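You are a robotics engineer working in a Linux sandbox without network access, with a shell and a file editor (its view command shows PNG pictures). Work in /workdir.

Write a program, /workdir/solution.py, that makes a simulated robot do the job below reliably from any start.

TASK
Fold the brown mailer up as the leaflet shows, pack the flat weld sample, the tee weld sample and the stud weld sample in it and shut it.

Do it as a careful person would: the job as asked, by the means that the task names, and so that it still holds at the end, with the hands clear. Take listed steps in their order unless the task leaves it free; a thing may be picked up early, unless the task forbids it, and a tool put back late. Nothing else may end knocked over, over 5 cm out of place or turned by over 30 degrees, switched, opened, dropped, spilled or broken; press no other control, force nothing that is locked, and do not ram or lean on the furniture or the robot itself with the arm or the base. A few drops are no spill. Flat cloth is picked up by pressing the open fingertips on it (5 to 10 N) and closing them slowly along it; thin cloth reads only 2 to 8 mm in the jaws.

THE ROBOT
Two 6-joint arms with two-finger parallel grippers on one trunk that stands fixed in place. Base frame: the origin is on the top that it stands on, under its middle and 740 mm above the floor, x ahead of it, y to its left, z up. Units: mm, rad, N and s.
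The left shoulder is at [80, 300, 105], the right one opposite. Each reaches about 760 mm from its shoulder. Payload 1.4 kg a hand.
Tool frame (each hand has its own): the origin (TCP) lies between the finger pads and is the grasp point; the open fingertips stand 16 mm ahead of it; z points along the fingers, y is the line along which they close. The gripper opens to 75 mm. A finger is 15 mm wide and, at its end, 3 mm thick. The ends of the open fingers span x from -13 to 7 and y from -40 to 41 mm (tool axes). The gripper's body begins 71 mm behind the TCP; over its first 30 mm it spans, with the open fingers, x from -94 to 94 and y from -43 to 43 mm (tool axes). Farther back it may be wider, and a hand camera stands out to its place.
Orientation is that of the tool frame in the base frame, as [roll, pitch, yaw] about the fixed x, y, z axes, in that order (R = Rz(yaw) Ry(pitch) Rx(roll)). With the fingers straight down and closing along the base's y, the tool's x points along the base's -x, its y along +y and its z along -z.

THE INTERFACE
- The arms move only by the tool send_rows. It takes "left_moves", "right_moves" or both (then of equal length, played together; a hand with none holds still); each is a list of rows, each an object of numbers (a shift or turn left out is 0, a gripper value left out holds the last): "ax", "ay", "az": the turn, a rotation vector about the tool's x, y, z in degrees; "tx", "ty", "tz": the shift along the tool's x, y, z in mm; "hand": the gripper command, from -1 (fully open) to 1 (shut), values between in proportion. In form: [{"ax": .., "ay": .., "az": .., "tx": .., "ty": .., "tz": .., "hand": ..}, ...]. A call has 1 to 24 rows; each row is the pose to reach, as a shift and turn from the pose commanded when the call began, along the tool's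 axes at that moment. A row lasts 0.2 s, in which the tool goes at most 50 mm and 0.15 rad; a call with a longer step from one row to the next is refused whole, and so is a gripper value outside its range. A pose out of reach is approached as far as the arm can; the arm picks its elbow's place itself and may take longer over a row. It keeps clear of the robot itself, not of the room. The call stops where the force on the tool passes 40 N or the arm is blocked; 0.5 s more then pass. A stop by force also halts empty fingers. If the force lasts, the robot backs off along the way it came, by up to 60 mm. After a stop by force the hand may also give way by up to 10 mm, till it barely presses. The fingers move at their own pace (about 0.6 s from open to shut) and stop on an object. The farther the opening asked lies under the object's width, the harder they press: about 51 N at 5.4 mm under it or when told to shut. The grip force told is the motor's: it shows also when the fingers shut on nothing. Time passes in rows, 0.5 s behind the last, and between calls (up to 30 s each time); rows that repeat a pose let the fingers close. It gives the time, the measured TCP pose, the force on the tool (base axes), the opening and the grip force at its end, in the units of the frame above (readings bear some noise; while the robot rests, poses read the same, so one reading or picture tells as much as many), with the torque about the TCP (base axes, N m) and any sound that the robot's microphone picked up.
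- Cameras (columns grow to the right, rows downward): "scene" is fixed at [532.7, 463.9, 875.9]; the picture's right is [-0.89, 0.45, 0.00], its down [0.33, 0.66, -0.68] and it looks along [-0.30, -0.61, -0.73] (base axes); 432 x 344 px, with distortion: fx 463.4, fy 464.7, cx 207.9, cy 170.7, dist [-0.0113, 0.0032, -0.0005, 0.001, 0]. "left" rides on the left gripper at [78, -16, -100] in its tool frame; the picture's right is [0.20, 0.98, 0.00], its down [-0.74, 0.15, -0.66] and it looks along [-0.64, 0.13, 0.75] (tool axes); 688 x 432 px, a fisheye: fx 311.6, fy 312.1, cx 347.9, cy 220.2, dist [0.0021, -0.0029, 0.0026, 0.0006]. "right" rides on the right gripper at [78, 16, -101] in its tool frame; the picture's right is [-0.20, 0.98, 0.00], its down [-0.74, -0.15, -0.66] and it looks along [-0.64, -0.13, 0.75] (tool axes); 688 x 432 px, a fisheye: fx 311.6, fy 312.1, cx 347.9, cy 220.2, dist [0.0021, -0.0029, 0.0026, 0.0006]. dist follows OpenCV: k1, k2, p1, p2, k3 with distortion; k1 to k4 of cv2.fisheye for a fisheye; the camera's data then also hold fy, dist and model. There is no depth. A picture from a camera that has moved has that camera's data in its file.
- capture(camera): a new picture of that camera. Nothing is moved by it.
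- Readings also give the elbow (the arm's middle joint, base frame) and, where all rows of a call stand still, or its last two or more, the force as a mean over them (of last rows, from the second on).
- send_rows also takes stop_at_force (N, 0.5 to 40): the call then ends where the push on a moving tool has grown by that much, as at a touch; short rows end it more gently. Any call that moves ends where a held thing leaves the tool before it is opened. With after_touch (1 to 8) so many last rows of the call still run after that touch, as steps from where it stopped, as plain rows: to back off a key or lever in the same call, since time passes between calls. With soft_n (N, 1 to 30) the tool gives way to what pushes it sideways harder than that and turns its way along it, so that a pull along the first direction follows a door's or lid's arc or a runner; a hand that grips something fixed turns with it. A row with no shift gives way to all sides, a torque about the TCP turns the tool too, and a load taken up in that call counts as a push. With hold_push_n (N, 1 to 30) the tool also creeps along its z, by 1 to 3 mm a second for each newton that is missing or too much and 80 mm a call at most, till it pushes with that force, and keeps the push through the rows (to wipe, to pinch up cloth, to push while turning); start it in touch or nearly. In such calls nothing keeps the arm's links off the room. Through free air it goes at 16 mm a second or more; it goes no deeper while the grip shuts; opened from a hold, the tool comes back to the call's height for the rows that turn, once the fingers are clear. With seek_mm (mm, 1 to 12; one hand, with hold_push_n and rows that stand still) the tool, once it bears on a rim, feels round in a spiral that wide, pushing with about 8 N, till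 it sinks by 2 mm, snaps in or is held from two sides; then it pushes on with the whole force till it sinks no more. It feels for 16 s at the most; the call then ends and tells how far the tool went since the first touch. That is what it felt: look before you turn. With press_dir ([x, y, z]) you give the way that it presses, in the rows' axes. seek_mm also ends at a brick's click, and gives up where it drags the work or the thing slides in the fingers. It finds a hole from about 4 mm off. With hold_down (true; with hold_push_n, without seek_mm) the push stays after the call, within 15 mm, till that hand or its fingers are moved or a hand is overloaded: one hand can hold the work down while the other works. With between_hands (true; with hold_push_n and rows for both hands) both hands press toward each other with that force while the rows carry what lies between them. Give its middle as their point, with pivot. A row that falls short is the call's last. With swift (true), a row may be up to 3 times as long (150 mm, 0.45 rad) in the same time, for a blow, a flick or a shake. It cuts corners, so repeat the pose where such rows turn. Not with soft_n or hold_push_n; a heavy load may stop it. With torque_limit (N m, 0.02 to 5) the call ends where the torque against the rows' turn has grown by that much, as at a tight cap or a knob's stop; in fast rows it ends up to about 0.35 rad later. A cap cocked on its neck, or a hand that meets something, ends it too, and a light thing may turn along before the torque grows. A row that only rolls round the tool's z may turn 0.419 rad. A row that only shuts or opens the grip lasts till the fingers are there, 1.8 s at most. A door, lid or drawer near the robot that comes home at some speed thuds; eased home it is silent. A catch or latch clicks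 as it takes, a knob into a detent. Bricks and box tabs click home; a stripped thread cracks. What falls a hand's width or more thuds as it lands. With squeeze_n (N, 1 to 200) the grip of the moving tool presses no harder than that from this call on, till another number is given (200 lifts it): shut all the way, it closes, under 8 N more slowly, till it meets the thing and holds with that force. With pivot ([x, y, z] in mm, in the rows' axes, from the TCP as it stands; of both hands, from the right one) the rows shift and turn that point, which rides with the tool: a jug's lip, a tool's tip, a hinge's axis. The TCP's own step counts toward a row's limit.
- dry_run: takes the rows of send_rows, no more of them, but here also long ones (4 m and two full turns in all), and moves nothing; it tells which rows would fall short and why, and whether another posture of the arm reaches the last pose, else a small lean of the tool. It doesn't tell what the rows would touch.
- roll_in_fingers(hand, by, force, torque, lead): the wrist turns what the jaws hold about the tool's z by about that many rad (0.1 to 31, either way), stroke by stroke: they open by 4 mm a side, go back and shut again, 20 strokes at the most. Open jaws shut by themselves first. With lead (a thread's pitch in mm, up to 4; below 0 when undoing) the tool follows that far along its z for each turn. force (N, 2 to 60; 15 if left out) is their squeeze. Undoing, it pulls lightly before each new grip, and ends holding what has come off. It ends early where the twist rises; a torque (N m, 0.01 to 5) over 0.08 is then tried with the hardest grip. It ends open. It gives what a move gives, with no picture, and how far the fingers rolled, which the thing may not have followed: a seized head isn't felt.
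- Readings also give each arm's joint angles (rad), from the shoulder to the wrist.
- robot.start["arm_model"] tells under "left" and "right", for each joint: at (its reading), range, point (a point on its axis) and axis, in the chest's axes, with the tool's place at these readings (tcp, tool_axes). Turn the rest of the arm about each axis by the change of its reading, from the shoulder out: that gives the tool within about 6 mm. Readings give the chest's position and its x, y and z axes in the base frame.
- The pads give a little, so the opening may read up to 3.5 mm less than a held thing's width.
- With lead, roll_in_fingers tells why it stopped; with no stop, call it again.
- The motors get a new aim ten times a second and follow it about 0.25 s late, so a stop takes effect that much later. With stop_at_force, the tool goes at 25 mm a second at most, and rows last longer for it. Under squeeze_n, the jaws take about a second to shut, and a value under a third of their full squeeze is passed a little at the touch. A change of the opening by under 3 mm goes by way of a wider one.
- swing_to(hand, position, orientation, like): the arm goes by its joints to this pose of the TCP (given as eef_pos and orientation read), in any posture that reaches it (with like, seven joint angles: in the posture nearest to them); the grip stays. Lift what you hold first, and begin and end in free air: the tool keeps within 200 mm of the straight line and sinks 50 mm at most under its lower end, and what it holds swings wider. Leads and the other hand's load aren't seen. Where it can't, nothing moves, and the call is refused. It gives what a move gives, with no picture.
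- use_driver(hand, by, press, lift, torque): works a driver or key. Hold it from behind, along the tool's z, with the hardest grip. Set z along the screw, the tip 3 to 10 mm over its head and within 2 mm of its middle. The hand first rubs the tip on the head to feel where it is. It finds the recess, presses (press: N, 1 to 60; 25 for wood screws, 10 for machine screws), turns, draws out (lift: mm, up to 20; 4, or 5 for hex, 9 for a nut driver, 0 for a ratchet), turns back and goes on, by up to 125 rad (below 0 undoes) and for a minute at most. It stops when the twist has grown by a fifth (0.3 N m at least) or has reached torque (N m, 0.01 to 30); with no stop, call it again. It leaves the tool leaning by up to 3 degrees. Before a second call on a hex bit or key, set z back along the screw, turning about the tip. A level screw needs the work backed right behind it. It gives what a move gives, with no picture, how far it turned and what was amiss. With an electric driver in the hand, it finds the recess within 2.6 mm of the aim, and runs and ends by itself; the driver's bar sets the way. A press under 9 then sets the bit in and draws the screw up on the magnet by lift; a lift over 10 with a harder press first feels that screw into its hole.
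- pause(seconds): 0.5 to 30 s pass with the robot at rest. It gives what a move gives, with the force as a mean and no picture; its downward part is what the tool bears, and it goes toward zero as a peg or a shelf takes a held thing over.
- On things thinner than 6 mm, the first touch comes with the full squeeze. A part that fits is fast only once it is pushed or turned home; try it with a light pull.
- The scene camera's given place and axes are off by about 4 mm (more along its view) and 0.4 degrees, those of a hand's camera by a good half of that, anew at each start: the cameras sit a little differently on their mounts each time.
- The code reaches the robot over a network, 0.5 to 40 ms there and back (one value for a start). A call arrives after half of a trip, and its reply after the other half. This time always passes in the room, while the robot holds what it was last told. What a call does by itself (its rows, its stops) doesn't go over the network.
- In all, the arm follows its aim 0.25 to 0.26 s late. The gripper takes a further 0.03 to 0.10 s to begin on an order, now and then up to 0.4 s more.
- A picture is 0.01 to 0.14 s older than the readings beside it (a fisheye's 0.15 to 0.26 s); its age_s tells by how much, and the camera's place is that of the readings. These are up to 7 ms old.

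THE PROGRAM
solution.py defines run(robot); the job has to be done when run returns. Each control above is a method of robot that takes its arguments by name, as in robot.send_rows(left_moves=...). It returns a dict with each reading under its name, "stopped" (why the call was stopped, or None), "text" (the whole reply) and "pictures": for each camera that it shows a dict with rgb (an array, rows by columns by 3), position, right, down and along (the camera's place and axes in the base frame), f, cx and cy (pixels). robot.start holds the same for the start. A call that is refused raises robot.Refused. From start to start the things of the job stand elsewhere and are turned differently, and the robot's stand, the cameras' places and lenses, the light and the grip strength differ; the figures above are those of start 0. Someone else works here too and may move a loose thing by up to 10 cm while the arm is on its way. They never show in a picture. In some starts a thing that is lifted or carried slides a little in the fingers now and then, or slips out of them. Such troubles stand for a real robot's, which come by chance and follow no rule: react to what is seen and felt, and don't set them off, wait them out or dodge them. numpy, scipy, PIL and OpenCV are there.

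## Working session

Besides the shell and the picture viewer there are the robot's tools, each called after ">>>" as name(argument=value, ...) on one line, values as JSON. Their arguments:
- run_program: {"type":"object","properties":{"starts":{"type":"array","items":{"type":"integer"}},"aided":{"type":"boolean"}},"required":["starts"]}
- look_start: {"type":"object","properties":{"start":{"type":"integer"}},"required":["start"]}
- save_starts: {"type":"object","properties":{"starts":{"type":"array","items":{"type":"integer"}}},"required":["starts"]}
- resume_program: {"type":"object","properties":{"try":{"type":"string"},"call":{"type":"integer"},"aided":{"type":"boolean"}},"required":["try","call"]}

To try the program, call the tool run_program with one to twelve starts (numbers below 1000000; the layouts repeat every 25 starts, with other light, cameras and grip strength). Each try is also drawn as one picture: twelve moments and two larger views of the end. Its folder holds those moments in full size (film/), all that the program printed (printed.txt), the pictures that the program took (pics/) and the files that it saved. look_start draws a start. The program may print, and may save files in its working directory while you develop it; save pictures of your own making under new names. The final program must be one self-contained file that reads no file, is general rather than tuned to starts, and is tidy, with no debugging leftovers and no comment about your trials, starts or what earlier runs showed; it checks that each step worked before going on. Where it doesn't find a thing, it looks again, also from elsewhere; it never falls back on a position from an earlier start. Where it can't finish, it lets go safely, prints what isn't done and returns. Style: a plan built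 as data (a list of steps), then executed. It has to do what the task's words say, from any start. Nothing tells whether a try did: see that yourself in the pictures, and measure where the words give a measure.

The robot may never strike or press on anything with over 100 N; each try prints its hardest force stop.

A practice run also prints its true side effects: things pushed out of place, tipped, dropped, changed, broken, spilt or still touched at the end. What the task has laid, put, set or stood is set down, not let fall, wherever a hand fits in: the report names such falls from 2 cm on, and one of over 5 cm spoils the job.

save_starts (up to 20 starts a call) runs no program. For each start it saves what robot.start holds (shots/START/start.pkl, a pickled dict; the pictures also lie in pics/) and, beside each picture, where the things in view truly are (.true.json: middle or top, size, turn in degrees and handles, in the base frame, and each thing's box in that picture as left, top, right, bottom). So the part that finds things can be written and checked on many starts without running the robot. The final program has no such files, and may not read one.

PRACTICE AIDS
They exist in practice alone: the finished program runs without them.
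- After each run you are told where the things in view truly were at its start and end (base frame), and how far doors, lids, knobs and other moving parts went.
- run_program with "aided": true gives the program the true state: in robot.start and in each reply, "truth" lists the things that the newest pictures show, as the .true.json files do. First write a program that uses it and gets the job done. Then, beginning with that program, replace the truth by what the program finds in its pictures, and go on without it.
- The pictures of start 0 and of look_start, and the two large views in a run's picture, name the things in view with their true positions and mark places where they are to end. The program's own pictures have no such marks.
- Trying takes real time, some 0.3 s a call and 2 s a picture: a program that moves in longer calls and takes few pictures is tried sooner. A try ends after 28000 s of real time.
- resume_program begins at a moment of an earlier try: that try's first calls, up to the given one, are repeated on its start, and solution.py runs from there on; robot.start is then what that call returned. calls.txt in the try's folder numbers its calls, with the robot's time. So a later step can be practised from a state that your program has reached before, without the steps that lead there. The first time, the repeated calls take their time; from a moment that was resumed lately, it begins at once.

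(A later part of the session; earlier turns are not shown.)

View /tmp/m2.png

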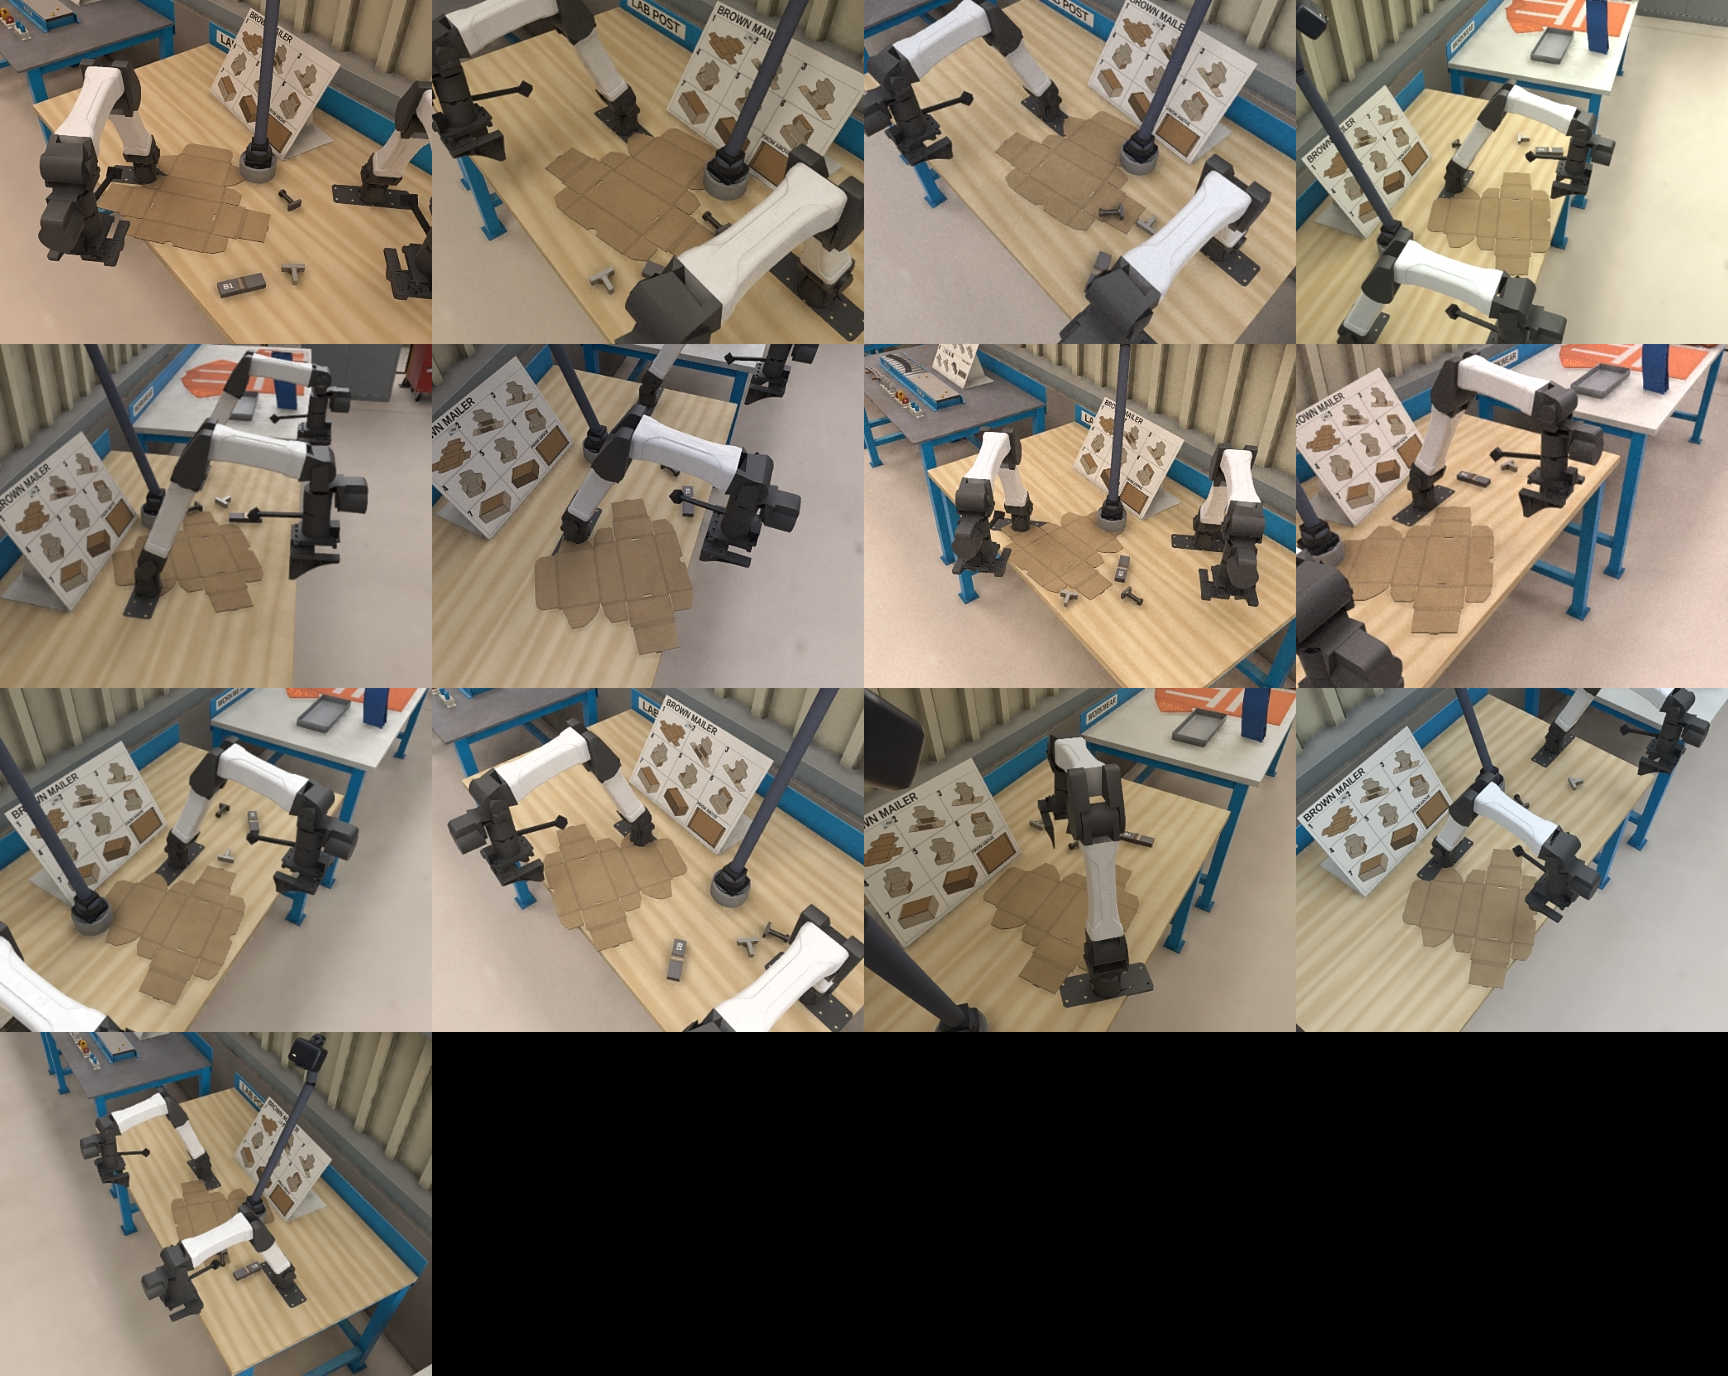

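```bash
mkdir -p /workdir/dev; cd /workdir; cat > dev/lib0.py <<'E'
import numpy as np, cv2, time, json, os
from scipy.spatial.transform import Rotation as Rot
np.set_printoptions(suppress=True, precision=1, linewidth=200)
def rpy(o): return Rot.from_euler('xyz', o).as_matrix()
def unit(v): v=np.array(v,float); return v/np.linalg.norm(v)
def frame(z, x):
    z=unit(z); x=np.array(x,float); x=unit(x-z*(x@z)); return np.column_stack([x,np.cross(z,x),z])
class Bot:
    def __init__(s, robot):
        s.r=robot; s.last=robot.start
        s.cmd={h:(np.array(s.last[h+'_eef_pos']),rpy(s.last[h+'_orientation'])) for h in('left','right')}
    def meas(s,h): return np.array(s.last[h+'_eef_pos']),rpy(s.last[h+'_orientation'])
    def go(s,h,p,R=None,hand=None,step=40,rstep=0.13,**kw):
        p0,R0=s.cmd[h]; p=np.array(p,float); R=R0 if R is None else R
        rv=Rot.from_matrix(R0.T@R).as_rotvec()
        n=max(1,int(np.ceil(max(np.linalg.norm(p-p0)/step,np.linalg.norm(rv)/rstep))))
        poses=[(p0+(p-p0)*(i+1)/n,R0@Rot.from_rotvec(rv*(i+1)/n).as_matrix()) for i in range(n)]
        for k in range(0,n,24):
            p0,R0=s.cmd[h]; rows=[]
            for q,Q in poses[k:k+24]:
                t=R0.T@(q-p0); a=np.degrees(Rot.from_matrix(R0.T@Q).as_rotvec())
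                row=dict(tx=t[0],ty=t[1],tz=t[2],ax=a[0],ay=a[1],az=a[2])
                if hand is not None: row['hand']=hand
                rows.append({k:float(v) for k,v in row.items()})
            s.last=s.r.send_rows(**{h+'_moves':rows},**kw); s.cmd[h]=(q,Q)
            if s.last['stopped']:
                print('STOP',s.last['stopped']); s.cmd[h]=s.meas(h); break
        m,M=s.meas(h)
        print(h,'to',p,'err',m-p,np.degrees(Rot.from_matrix(M@R.T).as_rotvec()),'F',s.last[h+'_contact_force'],'q',s.last[h+'_joint angles'])
        return s.last
E
cat dev/lib0.py > solution.py; cat >> solution.py <<'E'
def run(robot):
    b=Bot(robot)
    print(os.getcwd(), os.listdir('.'), [m for m in dir(robot) if not m.startswith('_')])
    D=frame([0,0,-1],[-1,0,0])
    t=time.time()
    r=b.go('right',[400,-298,250],D); print(r['text'], r.keys(), list(r['pictures']), time.time()-t)
    r=robot.dry_run(right_moves=[dict(tz=-50),dict(tx=-600)]); print(r)
    r=b.go('left',[400,298,250],D)
    # camera straight down over the blank
    R=frame([-0.64,0,-0.77],[-1,0,0])
    r=b.go('right',[250,-200,200],R)
    t=time.time()
    r=robot.capture(camera='right'); print(r['text'], r.keys(), time.time()-t); print(r.get('truth'))
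    robot.capture(camera='scene')
    r=b.go('right',[300,-150,250],frame([0,0,-1],[0,-1,0]))
    robot.capture(camera='scene')
    r=b.go('right',[150,-100,300],frame([-0.5,0.3,-0.8],[0.5,-1,0]))
    robot.capture(camera='right')
    robot.capture(camera='scene')
E
```

```text
(no output)
```

>>> run_program(starts=[0], aided=true)

```text
start 0: the program ran to its end; ended at 7 s after 11 calls; force stops 0; side effects: none; picture: runs/003_start0/film.png
truly, at the start (base frame, mm): brown mailer middle [191.0, -166.0, 2.0], turned 71.0 degrees; flat weld sample middle [189.0, 89.0, 9.0], turned 157.0 degrees; brown mailer inside top [187.0, -164.0, 3.0], turned 71.0 degrees; tee weld sample middle [8.0, 102.0, 9.0], turned 55.0 degrees; stud weld sample middle [315.0, 6.0, 11.0], turned 55.0 degrees; brown mailer left front ear middle [233.0, -293.0, 2.0], turned to 0.0 degrees (shut 90.0, open 0.0); brown mailer front wall middle [268.0, -192.0, 2.0], turned to 0.0 degrees (shut 90.0, open 0.0); brown mailer right front ear middle [301.0, -90.0, 2.0], turned to 0.0 degrees (shut 90.0, open 0.0); brown mailer left outer wall middle [153.0, -279.0, 2.0], turned to 0.0 degrees (shut 90.0, open 0.0); brown mailer left wall top middle [142.0, -311.0, 2.0], turned to -0.0 degrees (shut 90.0, open 0.0); brown mailer left inner wall middle [132.0, -342.0, 2.0], turned to -0.0 degrees (shut 90.0, open 0.0); brown mailer right outer wall middle [229.0, -53.0, 2.0], turned to -0.0 degrees (shut 90.0, open 0.0); brown mailer right wall top middle [240.0, -21.0, 2.0], turned to -0.0 degrees (shut 90.0, open 0.0); brown mailer right inner wall middle [250.0, 10.0, 2.0], turned to 0.0 degrees (shut 90.0, open 0.0); brown mailer left back ear middle [80.0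, -242.0, 2.0], turned to 0.0 degrees (shut 90.0, open 0.0); brown mailer back wall middle [113.0, -140.0, 2.0], turned to -0.0 degrees (shut 90.0, open 0.0)
truly, at the end (base frame, mm): brown mailer middle [191.0, -166.0, 2.0], turned 71.0 degrees; flat weld sample middle [189.0, 89.0, 9.0], turned 157.0 degrees; brown mailer inside top [187.0, -164.0, 3.0], turned 71.0 degrees; tee weld sample middle [8.0, 102.0, 9.0], turned 55.0 degrees; stud weld sample middle [315.0, 6.0, 11.0], turned 55.0 degrees; brown mailer front wall middle [268.0, -192.0, 2.0], turned to 0.0 degrees (shut 90.0, open 0.0); brown mailer left front ear middle [233.0, -293.0, 2.0], turned to 0.0 degrees (shut 90.0, open 0.0); brown mailer right front ear middle [301.0, -90.0, 2.0], turned to 0.0 degrees (shut 90.0, open 0.0); brown mailer left outer wall middle [153.0, -279.0, 2.0], turned to 0.0 degrees (shut 90.0, open 0.0); brown mailer right outer wall middle [229.0, -53.0, 2.0], turned to -0.0 degrees (shut 90.0, open 0.0); brown mailer back wall middle [113.0, -140.0, 2.0], turned to -0.0 degrees (shut 90.0, open 0.0); brown mailer left wall top middle [142.0, -311.0, 2.0], turned to -0.0 degrees (shut 90.0, open 0.0); brown mailer left back ear middle [80.0, -242.0, 2.0], turned to 0.0 degrees (shut 90.0, open 0.0); brown mailer right wall top middle [240.0, -21.0, 2.0], turned to -0.0 degrees (shut 90.0, open 0.0); brown mailer left inner wall middle [132.0, -342.0, 2.0], turned to -0.0 degrees (shut 90.0, open 0.0); brown mailer right back ear middle [149.0, -38.0, 2.0], turned to -0.0 degrees (shut 90.0, open 0.0)
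truly, parts that move: brown mailer left front ear turns from 90 (shut) to 0 (open) degrees: 0 at the start, 0 to 0 on the way, 0 at the end; brown mailer front wall turns from 90 (shut) to 0 (open) degrees: 0 at the start, 0 to 0 on the way, 0 at the end; brown mailer right front ear turns from 90 (shut) to 0 (open) degrees: 0 at the start, 0 to 0 on the way, 0 at the end; brown mailer left outer wall turns from 90 (shut) to 0 (open) degrees: 0 at the start, 0 to 0 on the way, 0 at the end; brown mailer left wall top turns from 90 (shut) to 0 (open) degrees: -0 at the start, -0 to -0 on the way, -0 at the end; brown mailer left inner wall turns from 90 (shut) to 0 (open) degrees: -0 at the start, -0 to -0 on the way, -0 at the end; brown mailer right outer wall turns from 90 (shut) to 0 (open) degrees: -0 at the start, -0 to -0 on the way, -0 at the end; brown mailer right wall top turns from 90 (shut) to 0 (open) degrees: -0 at the start, -0 to -0 on the way, -0 at the end
mailer left front ear', 'centre': [233.0, -293.0, 2.0], 'handles': [[224.0, -308.0, 2.0]], 'moves': 'turns', 'axis': [-0.95, 0.32, 0.0], 'pivot': [242.0, -273.0, 2.0], 'now': 0.0, 'shut_open': [90.0, 0.0]}, {'name': 'brown mailer front wall', 'centre': [268.0, -192.0, 2.0], 'moves': 'turns', 'axis': [-0.32, -0.95, 0.0], 'pivot': [240.0, -182.0, 2.0], 'now': 0.0, 'shut_open': [90.0, 0.0]}, {'name': 'brown mailer right front ear', 'centre': [301.0, -90.0, 2.0], 'handles': [[303.0, -72.0, 2.0]], 'moves': 'turns', 'axis': [0.95, -0.32, 0.0], 'pivot': [296.0, -112.0, 2.0], 'now': 0.0, 'shut_open': [90.0, 0.0]}, {'name': 'brown mailer left outer wall', 'centre': [153.0, -279.0, 2.0], 'moves': 'turns', 'axis': [-0.95, 0.32, 0.0], 'pivot': [163.0, -249.0, 2.0], 'now': 0.0, 'shut_open': [90.0, 0.0]}, {'name':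 'brown mailer left wall top', 'centre': [142.0, -311.0, 2.0], 'moves': 'turns', 'axis': [-0.95, 0.32, 0.0], 'pivot': [143.0, -307.0, 2.0], 'now': -0.0, 'shut_open': [90.0, 0.0]}, {'name': 'brown mailer left inner wall', 'centre': [132.0, -342.0, 2.0], 'handles': [[124.0, -363.0, 2.0]], 'moves': 'turns', 'axis': [-0.95, 0.32, 0.0], 'pivot': [141.0, -314.0, 2.0], 'now': -0.0, 'shut_open': [90.0, 0.0]}, {'name': 'brown mailer right outer wall', 'centre': [229.0, -53.0, 2.0], 'moves': 'turns', 'axis': [0.95, -0.32, 0.0], 'pivot': [219.0, -82.0, 2.0], 'now': -0.0, 'shut_open': [90.0, 0.0]}, {'name': 'brown mailer right wall top', 'centre': [240.0, -21.0, 2.0], 'moves': 'turns', 'axis': [0.95, -0.32, 0.0], 'pivot': [238.0, -24.0, 2.0], 'now': -0.0, 'shut_open': [90.0, 0.0]}, {'name': 'brown mailer left back ear', 'centre': [80.0, -242.0, 2.0], 'handles': [[78.0, -259.0, 2.0]], 'moves': 'turns', 'axis': [-0.95, 0.32, 0.0], 'pivot': [85.0, -220.0, 2.0], 'now': 0.0, 'shut_open': [90.0, 0.0]}, {'name': 'brown mailer back wall', 'centre': [113.0, -140.0, 2.0], 'moves': 'turns', 'axis': [0.32, 0.95, 0.0], 'pivot': [142.0, -149.0, 2.0], 'now': -0.0, 'shut_open': [90.0, 0.0]}, {'name': 'brown mailer right inner wall', 'centre': [250.0, 10.0, 2.0], 'handles': [[257.0, 32.0, 2.0]], 'moves': 'turns', 'axis': [0.95, -0.32, 0.0], 'pivot': [241.0, -18.0, 2.0], 'now': 0.0, 'shut_open': [90.0, 0.0]}]
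right to [ 300. -150.  250.] err [ 93.4 -96.1 -32.2] [  0.  -37.4  -1.5] F [4.3, 1.0, 4.5] q [0.401, -0.215, 0.0, 1.834, 0.911, 1.819, -1.22]
right to [ 150. -100.  300.] err [ 103.6  -94.1 -132.1] [ -0.1 -39.7  -0.6] F [2.3, 1.8, 3.3] q [0.55, -0.419, 0.0, 1.991, 1.29, 1.379, -1.456]
```

```bash
cd /workdir/runs/003_start0; ls -R . | head -60; cat calls.txt; cut -c1-600 printed.txt
```

```text
.:
calls.txt
film
film.png
pics
printed.txt
solution.py

./film:
00_0s.png
01_0s.png
02_2s.png
03_2s.png
04_2s.png
05_5s.png
06_5s.png
07_7s.png
08_7s.png
09_7s.png
10_7s.png
11_7s.png

./pics:
000_left.json
000_left.png
000_right.json
000_right.png
000_scene.json
000_scene.png
005_right.json
005_right.png
006_scene.json
006_scene.png
008_scene.json
008_scene.png
010_right.json
010_right.png
011_scene.json
011_scene.png
1 0.8 s send_rows
2 0.8 s dry_run
3 1.5 s send_rows
4 2.2 s send_rows
5 2.2 s capture
6 2.3 s capture
7 5.4 s send_rows
8 5.4 s capture
9 7.2 s send_rows
10 7.2 s capture
11 7.2 s capture
/workdir/runs/003_start0 ['.link', 'solution.py', 'printed.txt', 'pics'] ['Refused', 'start']
right to [ 400. -298.  250.] err [  3.7  -0.1 -95.8] [ 0.4 -1.6  0.6] F [-7.0, -0.3, -3.2] q [0.003, 0.447, 0.0, 1.154, 1.511, 1.564, -0.007]
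clock: 0.8
left_eef_pos: [397.5, 296.3, 131.7]
left_orientation: [-3.135, 0.0, -3.135]
left_contact_force: [-0.3, -0.5, 0.1]
left_wrist_torque: [0.01, -0.01, 0.01]
left_width: 75.0
left_finger_force: 0.1
left_joint angles: [0.005, 0.433, 0.0, 1.269, 1.44, 1.564, 0.012]
left_elbow: [190.9, 299.0, 345.0]
right_eef_pos: [403.7, -298.1, 154.2]
right_orientation: [3.135, 0.028, -3.131]
right_contact_force: [-7.0, -0.3, -3.2]
right_wrist_torque: [0.02, -0.06, -0.02]
right_width: 75.0
right_finger_force: 0.1
right_joint angles: [0.003, 0.447, 0.0, 1.154, 1.511, 1.564, -0.007]
right_elbow: [193.9, -300.0, 343.1]
right hand out of reach, approached as far as the arm can: row 1 (row 1: joint 4 at its end (1 is at the shoulder); short by 16.0 mm and 0.0 rad)
right joints allow a turn about the tool's z of: [2.094, -2.094]
chest position: [-0.1, 0.3, 105.0]
chest axes: [[1.0, 0.0, 0.0], [0.0, 1.0, 0.0], [0.0, 0.0, 1.0]] dict_keys(['stopped', 'text', 'clock', 'left_eef_pos', 'left_orientation', 'left_contact_force', 'left_wrist_torque', 'left_width', 'left_finger_force', 'left_joint angles', 'left_elbow', 'right_eef_pos', 'right_orientation', 'right_contact_force', 'right_wrist_torque', 'right_width', 'right_finger_force', 'right_joint angles', 'right_elbow', 'right hand out of reach, approached as far as the arm can', "right joints allow a turn about the tool's z of", 'chest position', 'chest axes', 'truth', 'pictures']) [] 1.0600101947784424
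{'stopped': None, 'text': 'right hand would fall short: row 1, 2 (row 1: joint 4 at its end (1 is at the shoulder); short by 49.0 mm and 0.0 rad; no clear posture reaches the last pose from here)', 'right hand would fall short': 'row 1, 2 (row 1: joint 4 at its end (1 is at the shoulder); short by 49.0 mm and 0.0 rad; no clear posture reaches the last pose from here)', 'truth': [{'name': 'brown mailer', 'centre': [191.0, -166.0, 2.0], 'size': [176.0, 103.0, 3.0], 'yaw': 71.0, 'tilt': 0, 'foot_top_z': [0.0, 3.0]}, {'name': 'flat weld sample', 'centre': [189.0, 89.0, 9.0], 'size': [100.0, 30.0, 
left to [400. 298. 250.] err [  0.5  -1.4 -96.6] [-0.5 -1.1  0.4] F [-7.2, 0.3, -4.3] q [0.005, 0.442, 0.0, 1.168, 1.513, 1.564, 0.012]
right to [ 250. -200.  200.] err [142.6 -93.8 -52. ] [  0.9 -38.4   1. ] F [8.2, 0.3, 3.2] q [0.016, 0.445, 0.0, 1.192, 1.527, 1.562, -0.005]
taken dict_keys(['stopped', 'text', 'taken', 'truth', 'pictures']) 2.6450693607330322
[{'name': 'brown mailer', 'centre': [191.0, -166.0, 2.0], 'size': [176.0, 103.0, 3.0], 'yaw': 71.0, 'tilt': 0, 'foot_top_z': [0.0, 3.0]}, {'name': 'flat weld sample', 'centre': [189.0, 89.0, 9.0], 'size': [100.0, 30.0, 18.0], 'yaw': 157.0, 'tilt': 0, 'foot_top_z': [0.0, 18.0]}, {'name': 'brown mailer inside', 'top': [187.0, -164.0, 3.0], 'size': [132.0, 76.0], 'yaw': 71.0}, {'name': 'tee weld sample', 'centre': [8.0, 102.0, 9.0], 'size': [50.0, 44.0, 18.0], 'yaw': 55.0, 'tilt': 0, 'foot_top_z': [0.0, 18.0]}, {'name': 'stud weld sample', 'centre': [315.0, 6.0, 11.0], 'size': [58.0, 38.0, 21.0],
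right to [ 300. -150.  250.] err [ 93.4 -96.1 -32.2] [  0.  -37.4  -1.5] F [4.3, 1.0, 4.5] q [0.401, -0.215, 0.0, 1.834, 0.911, 1.819, -1.22]
right to [ 150. -100.  300.] err [ 103.6  -94.1 -132.1] [ -0.1 -39.7  -0.6] F [2.3, 1.8, 3.3] q [0.55, -0.419, 0.0, 1.991, 1.29, 1.379, -1.456]
```

View /workdir/runs/003_start0/film.png

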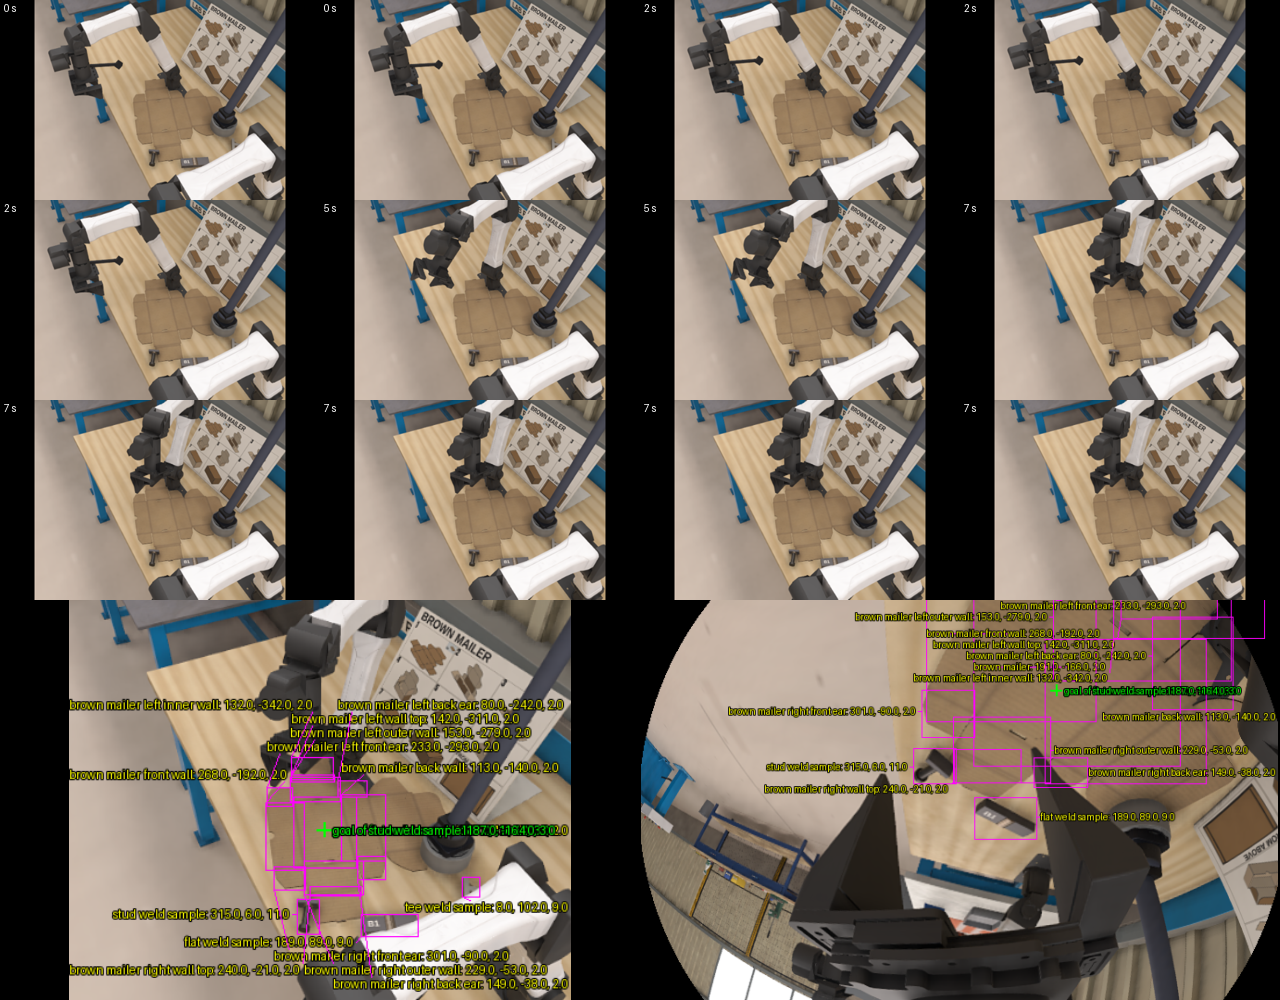

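```bash
cd /workdir; cat > dev/kin.py <<'E'
import numpy as np, cv2, time, json, os, pickle
from scipy.spatial.transform import Rotation as Rot
np.set_printoptions(suppress=True, precision=1, linewidth=200)
def rpy(o): return Rot.from_euler('xyz', o).as_matrix()
def unit(v): v=np.array(v,float); return v/np.linalg.norm(v)
def frame(z, x):
    z=unit(z); x=np.array(x,float); x=unit(x-z*(x@z)); return np.column_stack([x,np.cross(z,x),z])
def rot(axis,a):
    x,y,z=axis; c,s=np.cos(a),np.sin(a); C=1-c
    return np.array([[c+x*x*C,x*y*C-z*s,x*z*C+y*s],[y*x*C+z*s,c+y*y*C,y*z*C-x*s],[z*x*C-y*s,z*y*C+x*s,c+z*z*C]])
def rvec(R): return cv2.Rodrigues(np.ascontiguousarray(R))[0].ravel()
J=[0,1,3,4,5,6]
class Kin:
    def __init__(s,start,h):
        m=start['arm_model'][h]; c=np.array(start['chest position'])
        s.at=np.array(m['at'])[J]; s.rng=np.array(m['range'])[J]
        s.pt=np.array(m['point'])[J]+c; s.ax=np.array([unit(a) for a in np.array(m['axis'])[J]])
        s.tcp=np.array(m['tcp'])+c
        u,_,v=np.linalg.svd(np.array(m['tool_axes']).T); s.R=u@v
    def fk(s,q,full=False):
        R=np.eye(3); t=np.zeros(3); P=[];A=[];Rs=[]
        for i in range(6):
            p=R@s.pt[i]+t; P.append(p); A.append(R@s.ax[i])
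            R=R@rot(s.ax[i],q[i]-s.at[i]); t=p-R@s.pt[i]; Rs.append(R)
        if full: return R@s.tcp+t,R@s.R,np.array(P),np.array(A)
        return R@s.tcp+t,R@s.R
    def ik(s,p,R,q0=None,it=40):
        q=(s.at if q0 is None else np.array(q0)).copy()
        for k in range(it):
            pp,RR,P,A=s.fk(q,True)
            e=np.r_[p-pp,200*rvec(R@RR.T)]
            if np.abs(e).max()<0.05: break
            Jm=np.vstack([np.cross(A,pp-P).T,200*A.T])
            d=Jm.T@np.linalg.solve(Jm@Jm.T+25*np.eye(6),e)
            q=np.clip(q+d*min(1,0.5/np.abs(d).max()),s.rng[:,0]-0.5,s.rng[:,1]+0.5)
        return q,np.linalg.norm(e),np.minimum(q-s.rng[:,0],s.rng[:,1]-q).min()
E
cat > dev/lib0.py <<'E'
class Bot:
    def __init__(s, robot, start=None):
        s.r=robot; s.last=robot.start
        s.kin={h:Kin(start or robot.start,h) for h in('left','right')}
        s.cmd={h:s.meas(h) for h in('left','right')}
        s.n=0
    def meas(s,h): return np.array(s.last[h+'_eef_pos']),rpy(s.last[h+'_orientation'])
    def q(s,h): return np.array(s.last[h+'_joint angles'])[J]
    def rows(s,h,poses,hand=None):
        p0,R0=s.cmd[h]; rows=[]
        for q,Q in poses:
            t=R0.T@(q-p0); a=np.degrees(Rot.from_matrix(R0.T@Q).as_rotvec())
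            row=dict(tx=t[0],ty=t[1],tz=t[2],ax=a[0],ay=a[1],az=a[2])
            if hand is not None: row['hand']=hand
            rows.append({k:float(v) for k,v in row.items()})
        return rows
    def play(s,h,poses,hand=None,tag='',**kw):
        qq=s.q(h)
        for i,(p,R) in enumerate(poses):
            qq,e,m=s.kin[h].ik(p,R,qq)
            if e>1 or m<0.0: print('  IK warn',h,i,len(poses),p,round(e,1),np.round(qq,2).tolist()); break
        for k in range(0,len(poses),24):
            s.last=s.r.send_rows(**{h+'_moves':s.rows(h,poses[k:k+24],hand)},**kw); s.cmd[h]=poses[k:k+24][-1]
            odd=[(k,v) for k,v in s.last.items() if k not in s.r.start and k not in('truth','taken') and 'allow a turn' not in k]
            if odd: print('  ',odd)
            if s.last['stopped'] or any('reach' in k for k,v in odd):
                print('  STOP',s.last['stopped']); s.cmd[h]=s.meas(h); break
        m,M=s.meas(h); p,R=poses[-1]
        print(f"{s.last['clock']:6.1f}",tag,h,'to',p,'err',m-p,np.degrees(rvec(M@R.T)),'F',s.last[h+'_contact_force'],'w',s.last[h+'_width'])
        return s.last
    def line(s,p0,R0,p,R,step=40,rstep=0.13):
        rv=Rot.from_matrix(R0.T@R).as_rotvec()
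        n=max(1,int(np.ceil(max(np.linalg.norm(p-p0)/step,np.linalg.norm(rv)/rstep))))
        return [(p0+(p-p0)*(i+1)/n,R0@Rot.from_rotvec(rv*(i+1)/n).as_matrix()) for i in range(n)]
    def go(s,h,p,R=None,hand=None,step=40,rstep=0.13,rest=0,**kw):
        p0,R0=s.cmd[h]; p=np.array(p,float); R=R0 if R is None else R
        return s.play(h,s.line(p0,R0,p,R,step,rstep)+[(p,R)]*rest,hand,**kw)
    def goq(s,h,p,R,hand=None,q1=None,**kw):
        k=s.kin[h]; q0,_,_=k.ik(*s.cmd[h],s.q(h)); p=np.array(p,float)
        q1,e,m=k.ik(p,R,k.at if q1 is None else q1,100)
        if e>1 or m<0: print('  IK fail',h,p,e,np.round(q1,2).tolist()); return
        n=1
        while True:
            poses=[k.fk(q0+(q1-q0)*i/n) for i in range(n+1)]
            if all(np.linalg.norm(a[0]-b[0])<40 and np.linalg.norm(rvec(a[1].T@b[1]))<0.13 for a,b in zip(poses,poses[1:])): break
            n+=1
        return s.play(h,poses[1:],hand,**kw)
    def cap(s,cam):
        r=s.r.capture(camera=cam); s.truth={t['name'].replace('brown mailer ',''):t for t in r.get('truth',[])}
        return r['pictures'][cam]
    def show(s,tag=''):
        T={t['name'].replace('brown mailer ',''):t for t in s.last.get('truth',[])}
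        m=T.get('brown mailer')
        print('   T',tag,m and (m['centre'],m['yaw'],m['tilt']),{''.join(w[0] for w in k.split()):t['now'] for k,t in T.items() if 'now' in t and abs(t['now'])>0.5})
        return T
E
cat > /tmp/t.py <<'E'
exec(open('dev/kin.py').read())
d=pickle.load(open('shots/3/start.pkl','rb'))
k=Kin(d,'right'); kl=Kin(d,'left')
np.set_printoptions(precision=2)
print(k.fk([0.401, -0.215, 1.834, 0.911, 1.819, -1.22]))
for kk,p,R in [(k,[250,-80,220],frame([0.2,0.6,-0.8],[-1,-1,0])),(k,[200,-100,200],frame([-0.5,0.5,-0.5],[0,0,1])),(k,[100,-150,200],frame([-0.8,0.5,-0.2],[0,0,1])),(k,[100,-150,200],frame([-0.8,0.5,-0.2],[0,0,-1])),(k,[330,-40,150],frame([0,0.5,-0.8],[-1,0,0])),(kl,[330,100,180],frame([0,-1,-0.2],[0,0,1])),(kl,[330,100,180],frame([0,-1,-0.2],[0,0,-1]))]:
    print(kk.ik(np.array(p),R,it=100))
E
python3 /tmp/t.py
```

```text
(array([ 393.75, -246.76,  218.08]), array([[-0.03, -0.79,  0.61],
       [-1.  ,  0.03, -0.01],
       [-0.01, -0.61, -0.79]]))
(array([ 0.65, -0.25,  1.76,  1.05,  1.21,  0.07]), np.float64(0.036114201172582044), np.float64(0.48246089905821044))
(array([0.33, 0.15, 1.84, 1.72, 0.75, 0.86]), np.float64(6.956356317371846e-05), np.float64(-0.1808481710818881))
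(array([0.31, 0.16, 2.29, 1.94, 0.73, 0.24]), np.float64(0.024553216678219837), np.float64(-0.4070438852515996))
(array([ 0.37, -0.03,  2.1 ,  2.04,  0.64, -2.56]), np.float64(59.11695759599685), np.float64(-0.5000000000000002))
(array([0.5 , 0.25, 1.56, 1.04, 1.09, 0.57]), np.float64(0.00017502319549862142), np.float64(0.49347077230306113))
(array([0.1 , 0.01, 2.36, 0.29, 0.22, 2.06]), np.float64(0.0010214027889576894), np.float64(0.0004419265969817232))
(array([ 0.17, -0.15,  2.18,  0.43,  0.26, -0.86]), np.float64(0.021521388247977523), np.float64(0.22266042488628757))
```

```bash
cd /workdir; cat > dev/cam.py <<'E'
def project(pic,P):
    P=np.asarray(P,float); d=P-np.asarray(pic['position']); x=d@np.asarray(pic['right']); y=d@np.asarray(pic['down']); z=d@np.asarray(pic['along'])
    k=pic['dist']
    if pic['model']=='fisheye':
        r=np.hypot(x,y)+1e-9; t=np.arctan2(r,z); t2=t*t
        s=t*(1+t2*(k[0]+t2*(k[1]+t2*(k[2]+t2*k[3]))))/r; u,v=x*s,y*s
    else:
        z=np.maximum(z,1); x,y=x/z,y/z; r2=np.minimum(x*x+y*y,2); s=1+r2*(k[0]+r2*(k[1]+r2*k[4]))
        u=x*s+2*k[2]*x*y+k[3]*(r2+2*x*x); v=y*s+k[2]*(r2+2*y*y)+2*k[3]*x*y
    return np.stack([pic['f']*u+pic['cx'],pic['fy']*v+pic['cy']],-1)
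def rays(pic,uv):
    uv=np.asarray(uv,float); u=(uv[...,0]-pic['cx'])/pic['f']; v=(uv[...,1]-pic['cy'])/pic['fy']; k=pic['dist']
    if pic['model']=='fisheye':
        r=np.hypot(u,v)+1e-9; t=r
        for _ in range(5): t2=t*t; t=r/(1+t2*(k[0]+t2*(k[1]+t2*(k[2]+t2*k[3]))))
        x,y,z=np.sin(t)*u/r,np.sin(t)*v/r,np.cos(t)
    else:
        x,y=u,v
        for _ in range(5):
            r2=x*x+y*y; s=1+r2*(k[0]+r2*(k[1]+r2*k[4]))
            x,y=(u-2*k[2]*x*y-k[3]*(r2+2*x*x))/s,(v-k[2]*(r2+2*y*y)-2*k[3]*x*y)/s
        z=np.ones_like(x)
    d=x[...,None]*np.asarray(pic['right'])+y[...,None]*np.asarray(pic['down'])+z[...,None]*np.asarray(pic['along'])
    return d/np.linalg.norm(d,axis=-1,keepdims=True)
def on_plane(pic,uv,z=0):
    d=rays(pic,uv); p=np.asarray(pic['position']); return p+d*((z-p[2])/d[...,2])[...,None]
def loadpic(path):
    p=json.load(open(path+'.json')); p['rgb']=cv2.imread(path+'.png')[...,::-1].copy()
    for k in('position','right','down','along'): p[k]=np.array(p[k])
    return p
def topview(pic,x0,x1,y0,y1,s,z=0):
    X,Y=np.meshgrid(np.arange(x0,x1,s),np.arange(y1,y0,-s)); uv=project(pic,np.stack([X,Y,X*0+z],-1)).astype(np.float32)
    return cv2.remap(pic['rgb'],uv[...,0],uv[...,1],cv2.INTER_LINEAR)
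E
cat > /tmp/t.py <<'E'
exec(open('dev/kin.py').read());exec(open('dev/cam.py').read())
ims=[]
for s in range(25):
    p=loadpic(f'shots/{s}/pics/000_scene'); im=topview(p,-300,700,-700,750,3.0).copy()
    for x in range(-200,700,100):
        for y in range(-600,750,100): cv2.circle(im,(int((x+300)/3),int((750-y)/3)),2 if x or y else 4,(255,0,0),-1)
    cv2.putText(im,str(s),(5,25),0,0.9,(0,255,0),2); ims.append(im)
ims+=[ims[0]*0]*5
for k in range(2): cv2.imwrite(f'/tmp/m{k}.png',np.vstack([np.hstack(ims[k*15+i*5:k*15+i*5+5]) for i in range(3-k)])[...,::-1])
E
python3 /tmp/t.py
```

```text
(no output)
```

View /tmp/m0.png

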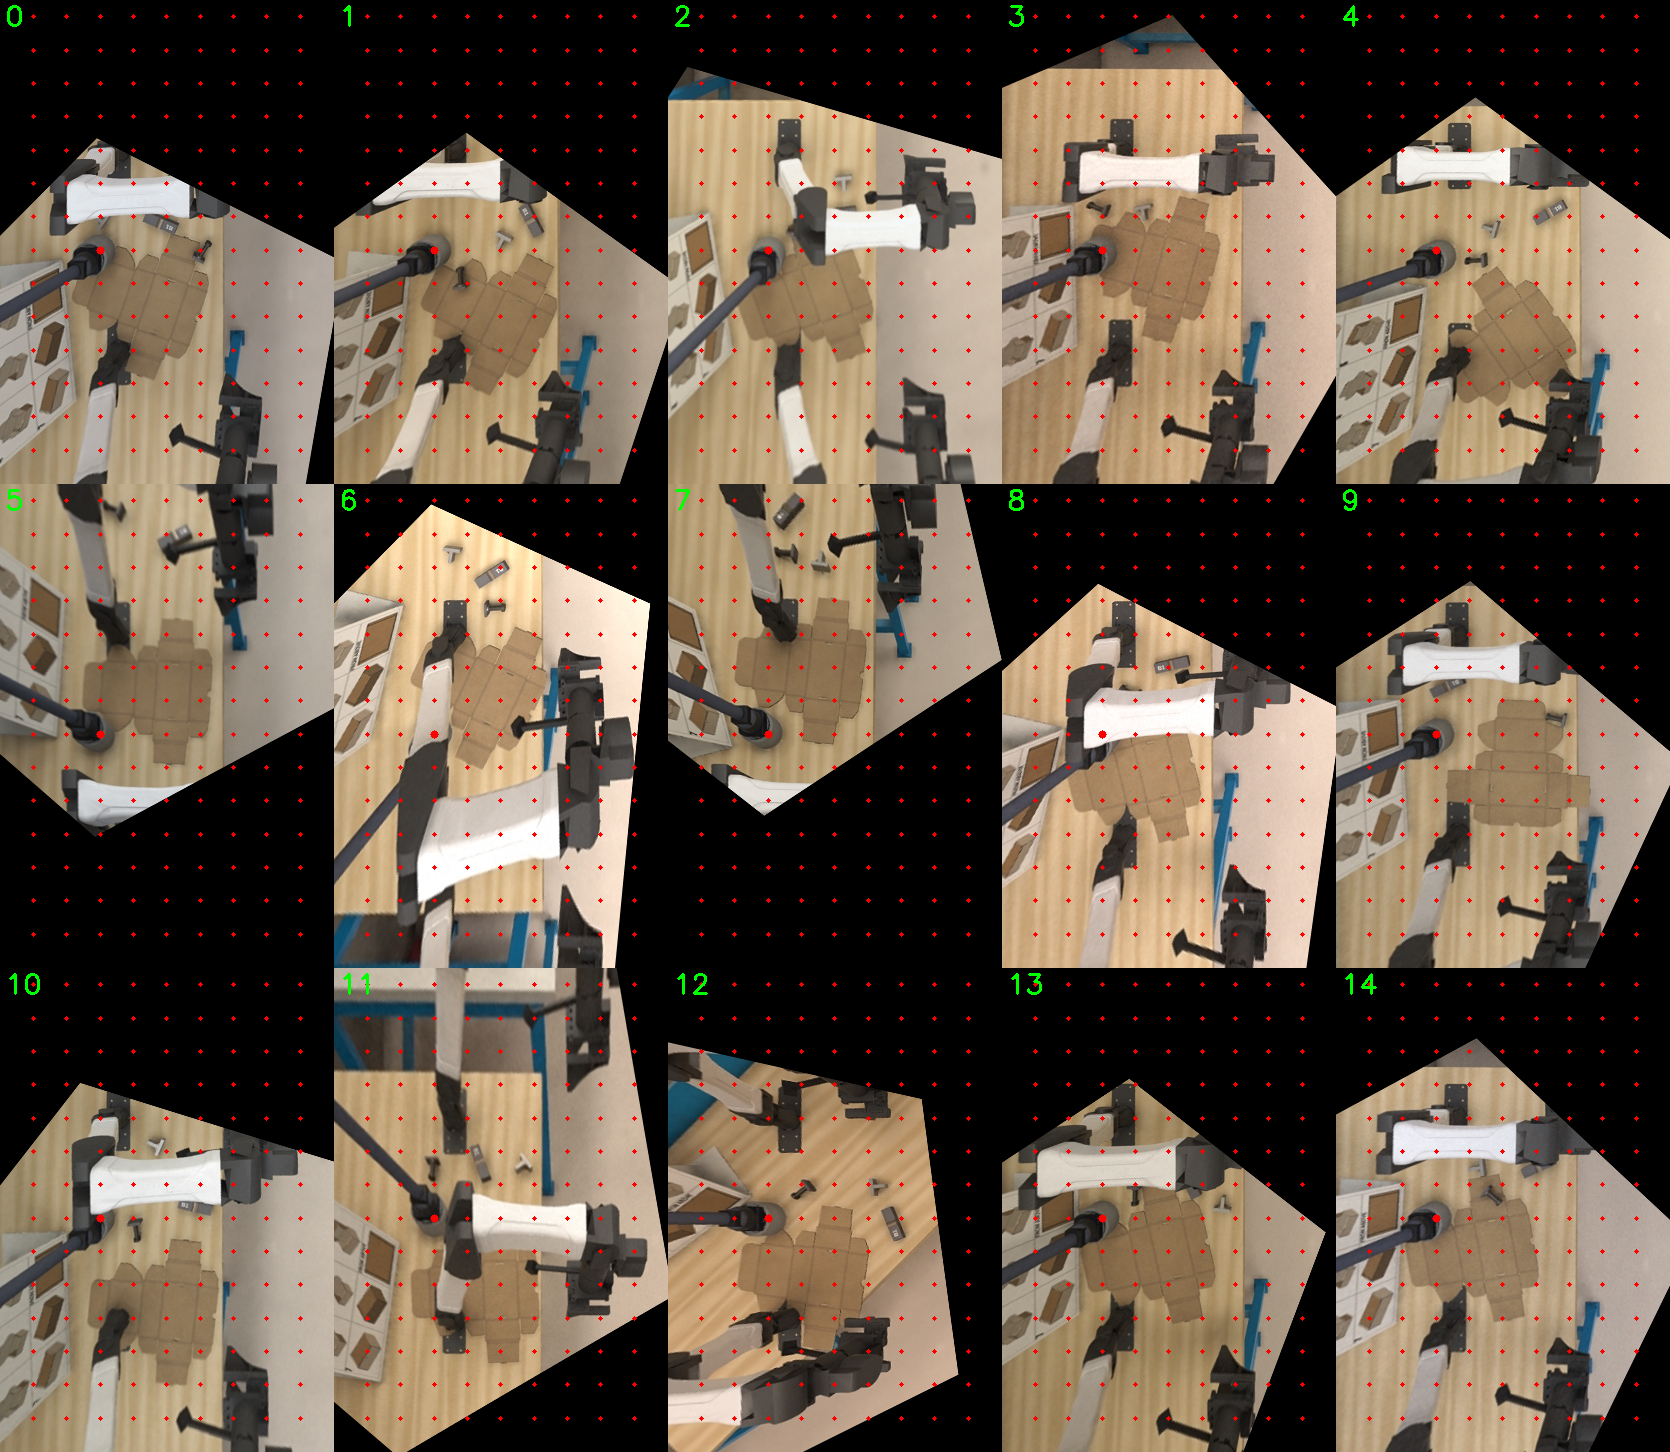

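View /tmp/m1.png

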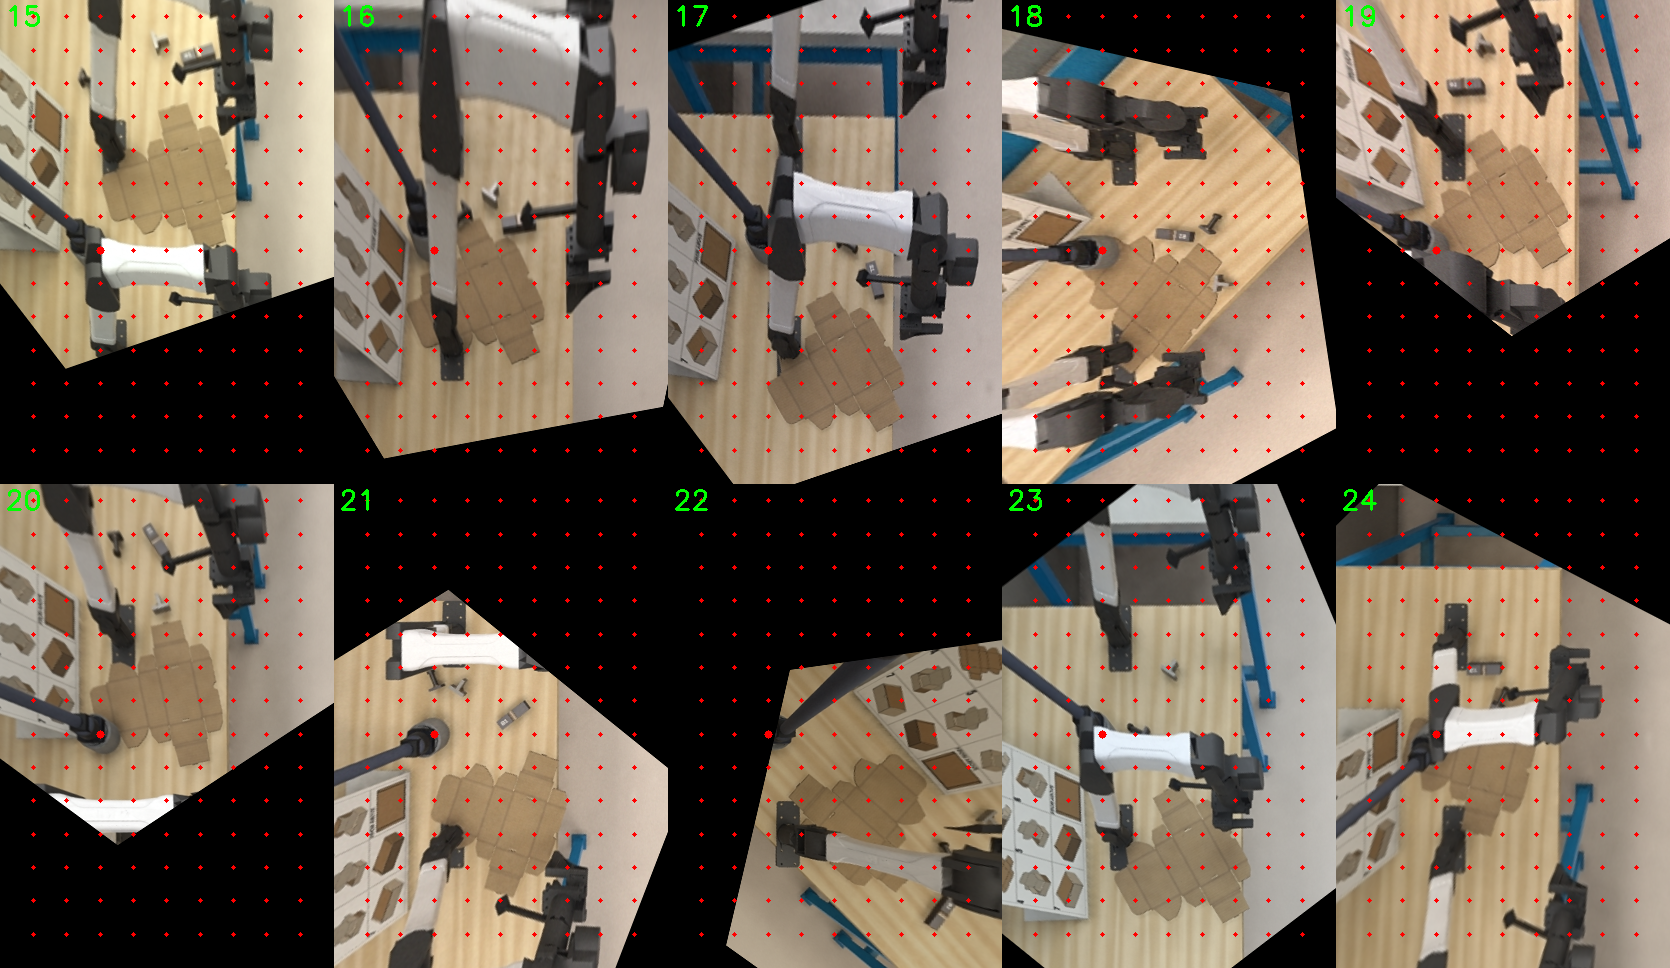

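```bash
cd /workdir; cat > dev/mk <<'E'
#!/bin/bash
# mk < experiment : solution.py = libs + experiment
cd /workdir; cat dev/kin.py dev/cam.py dev/lib0.py - > solution.py; python3 -m py_compile solution.py
E
chmod +x dev/mk; dev/mk <<'E'
def run(robot):
    b=Bot(robot); k=b.kin['right']
    p,R=k.fk([2.7,-0.7,1.7,1.1,1.57,0]); print(p)
    b.goq('right',*k.fk([0,-0.7,1.7,1.1,1.57,0]))
    b.goq('right',*k.fk([2.3,-0.9,2.0,1.3,1.57,0]),q1=[2.3,-0.9,2.0,1.3,1.57,0],)
    b.cap('right')
    b.goq('right',*k.fk([0.9,-0.3,1.8,1.45,1.57,0]))
    b.cap('right')
    b.goq('right',[330,-20,120],frame([0,0.3,-0.95],[-1,0,0]),hand=1)
    b.cap('right')
    b.goq('left',[330,100,130],frame([0,-0.75,-0.66],[0,1,-1]))
    b.cap('left')
    b.go('right',[330,-20,120],frame([0,0.3,-0.95],[0,-1,0]))
    b.cap('left')
    b.go('right',[330,-20,120],hand=-1,rest=3)
    b.cap('left')
    b.cap('scene')
E
```

```text
(no output)
```

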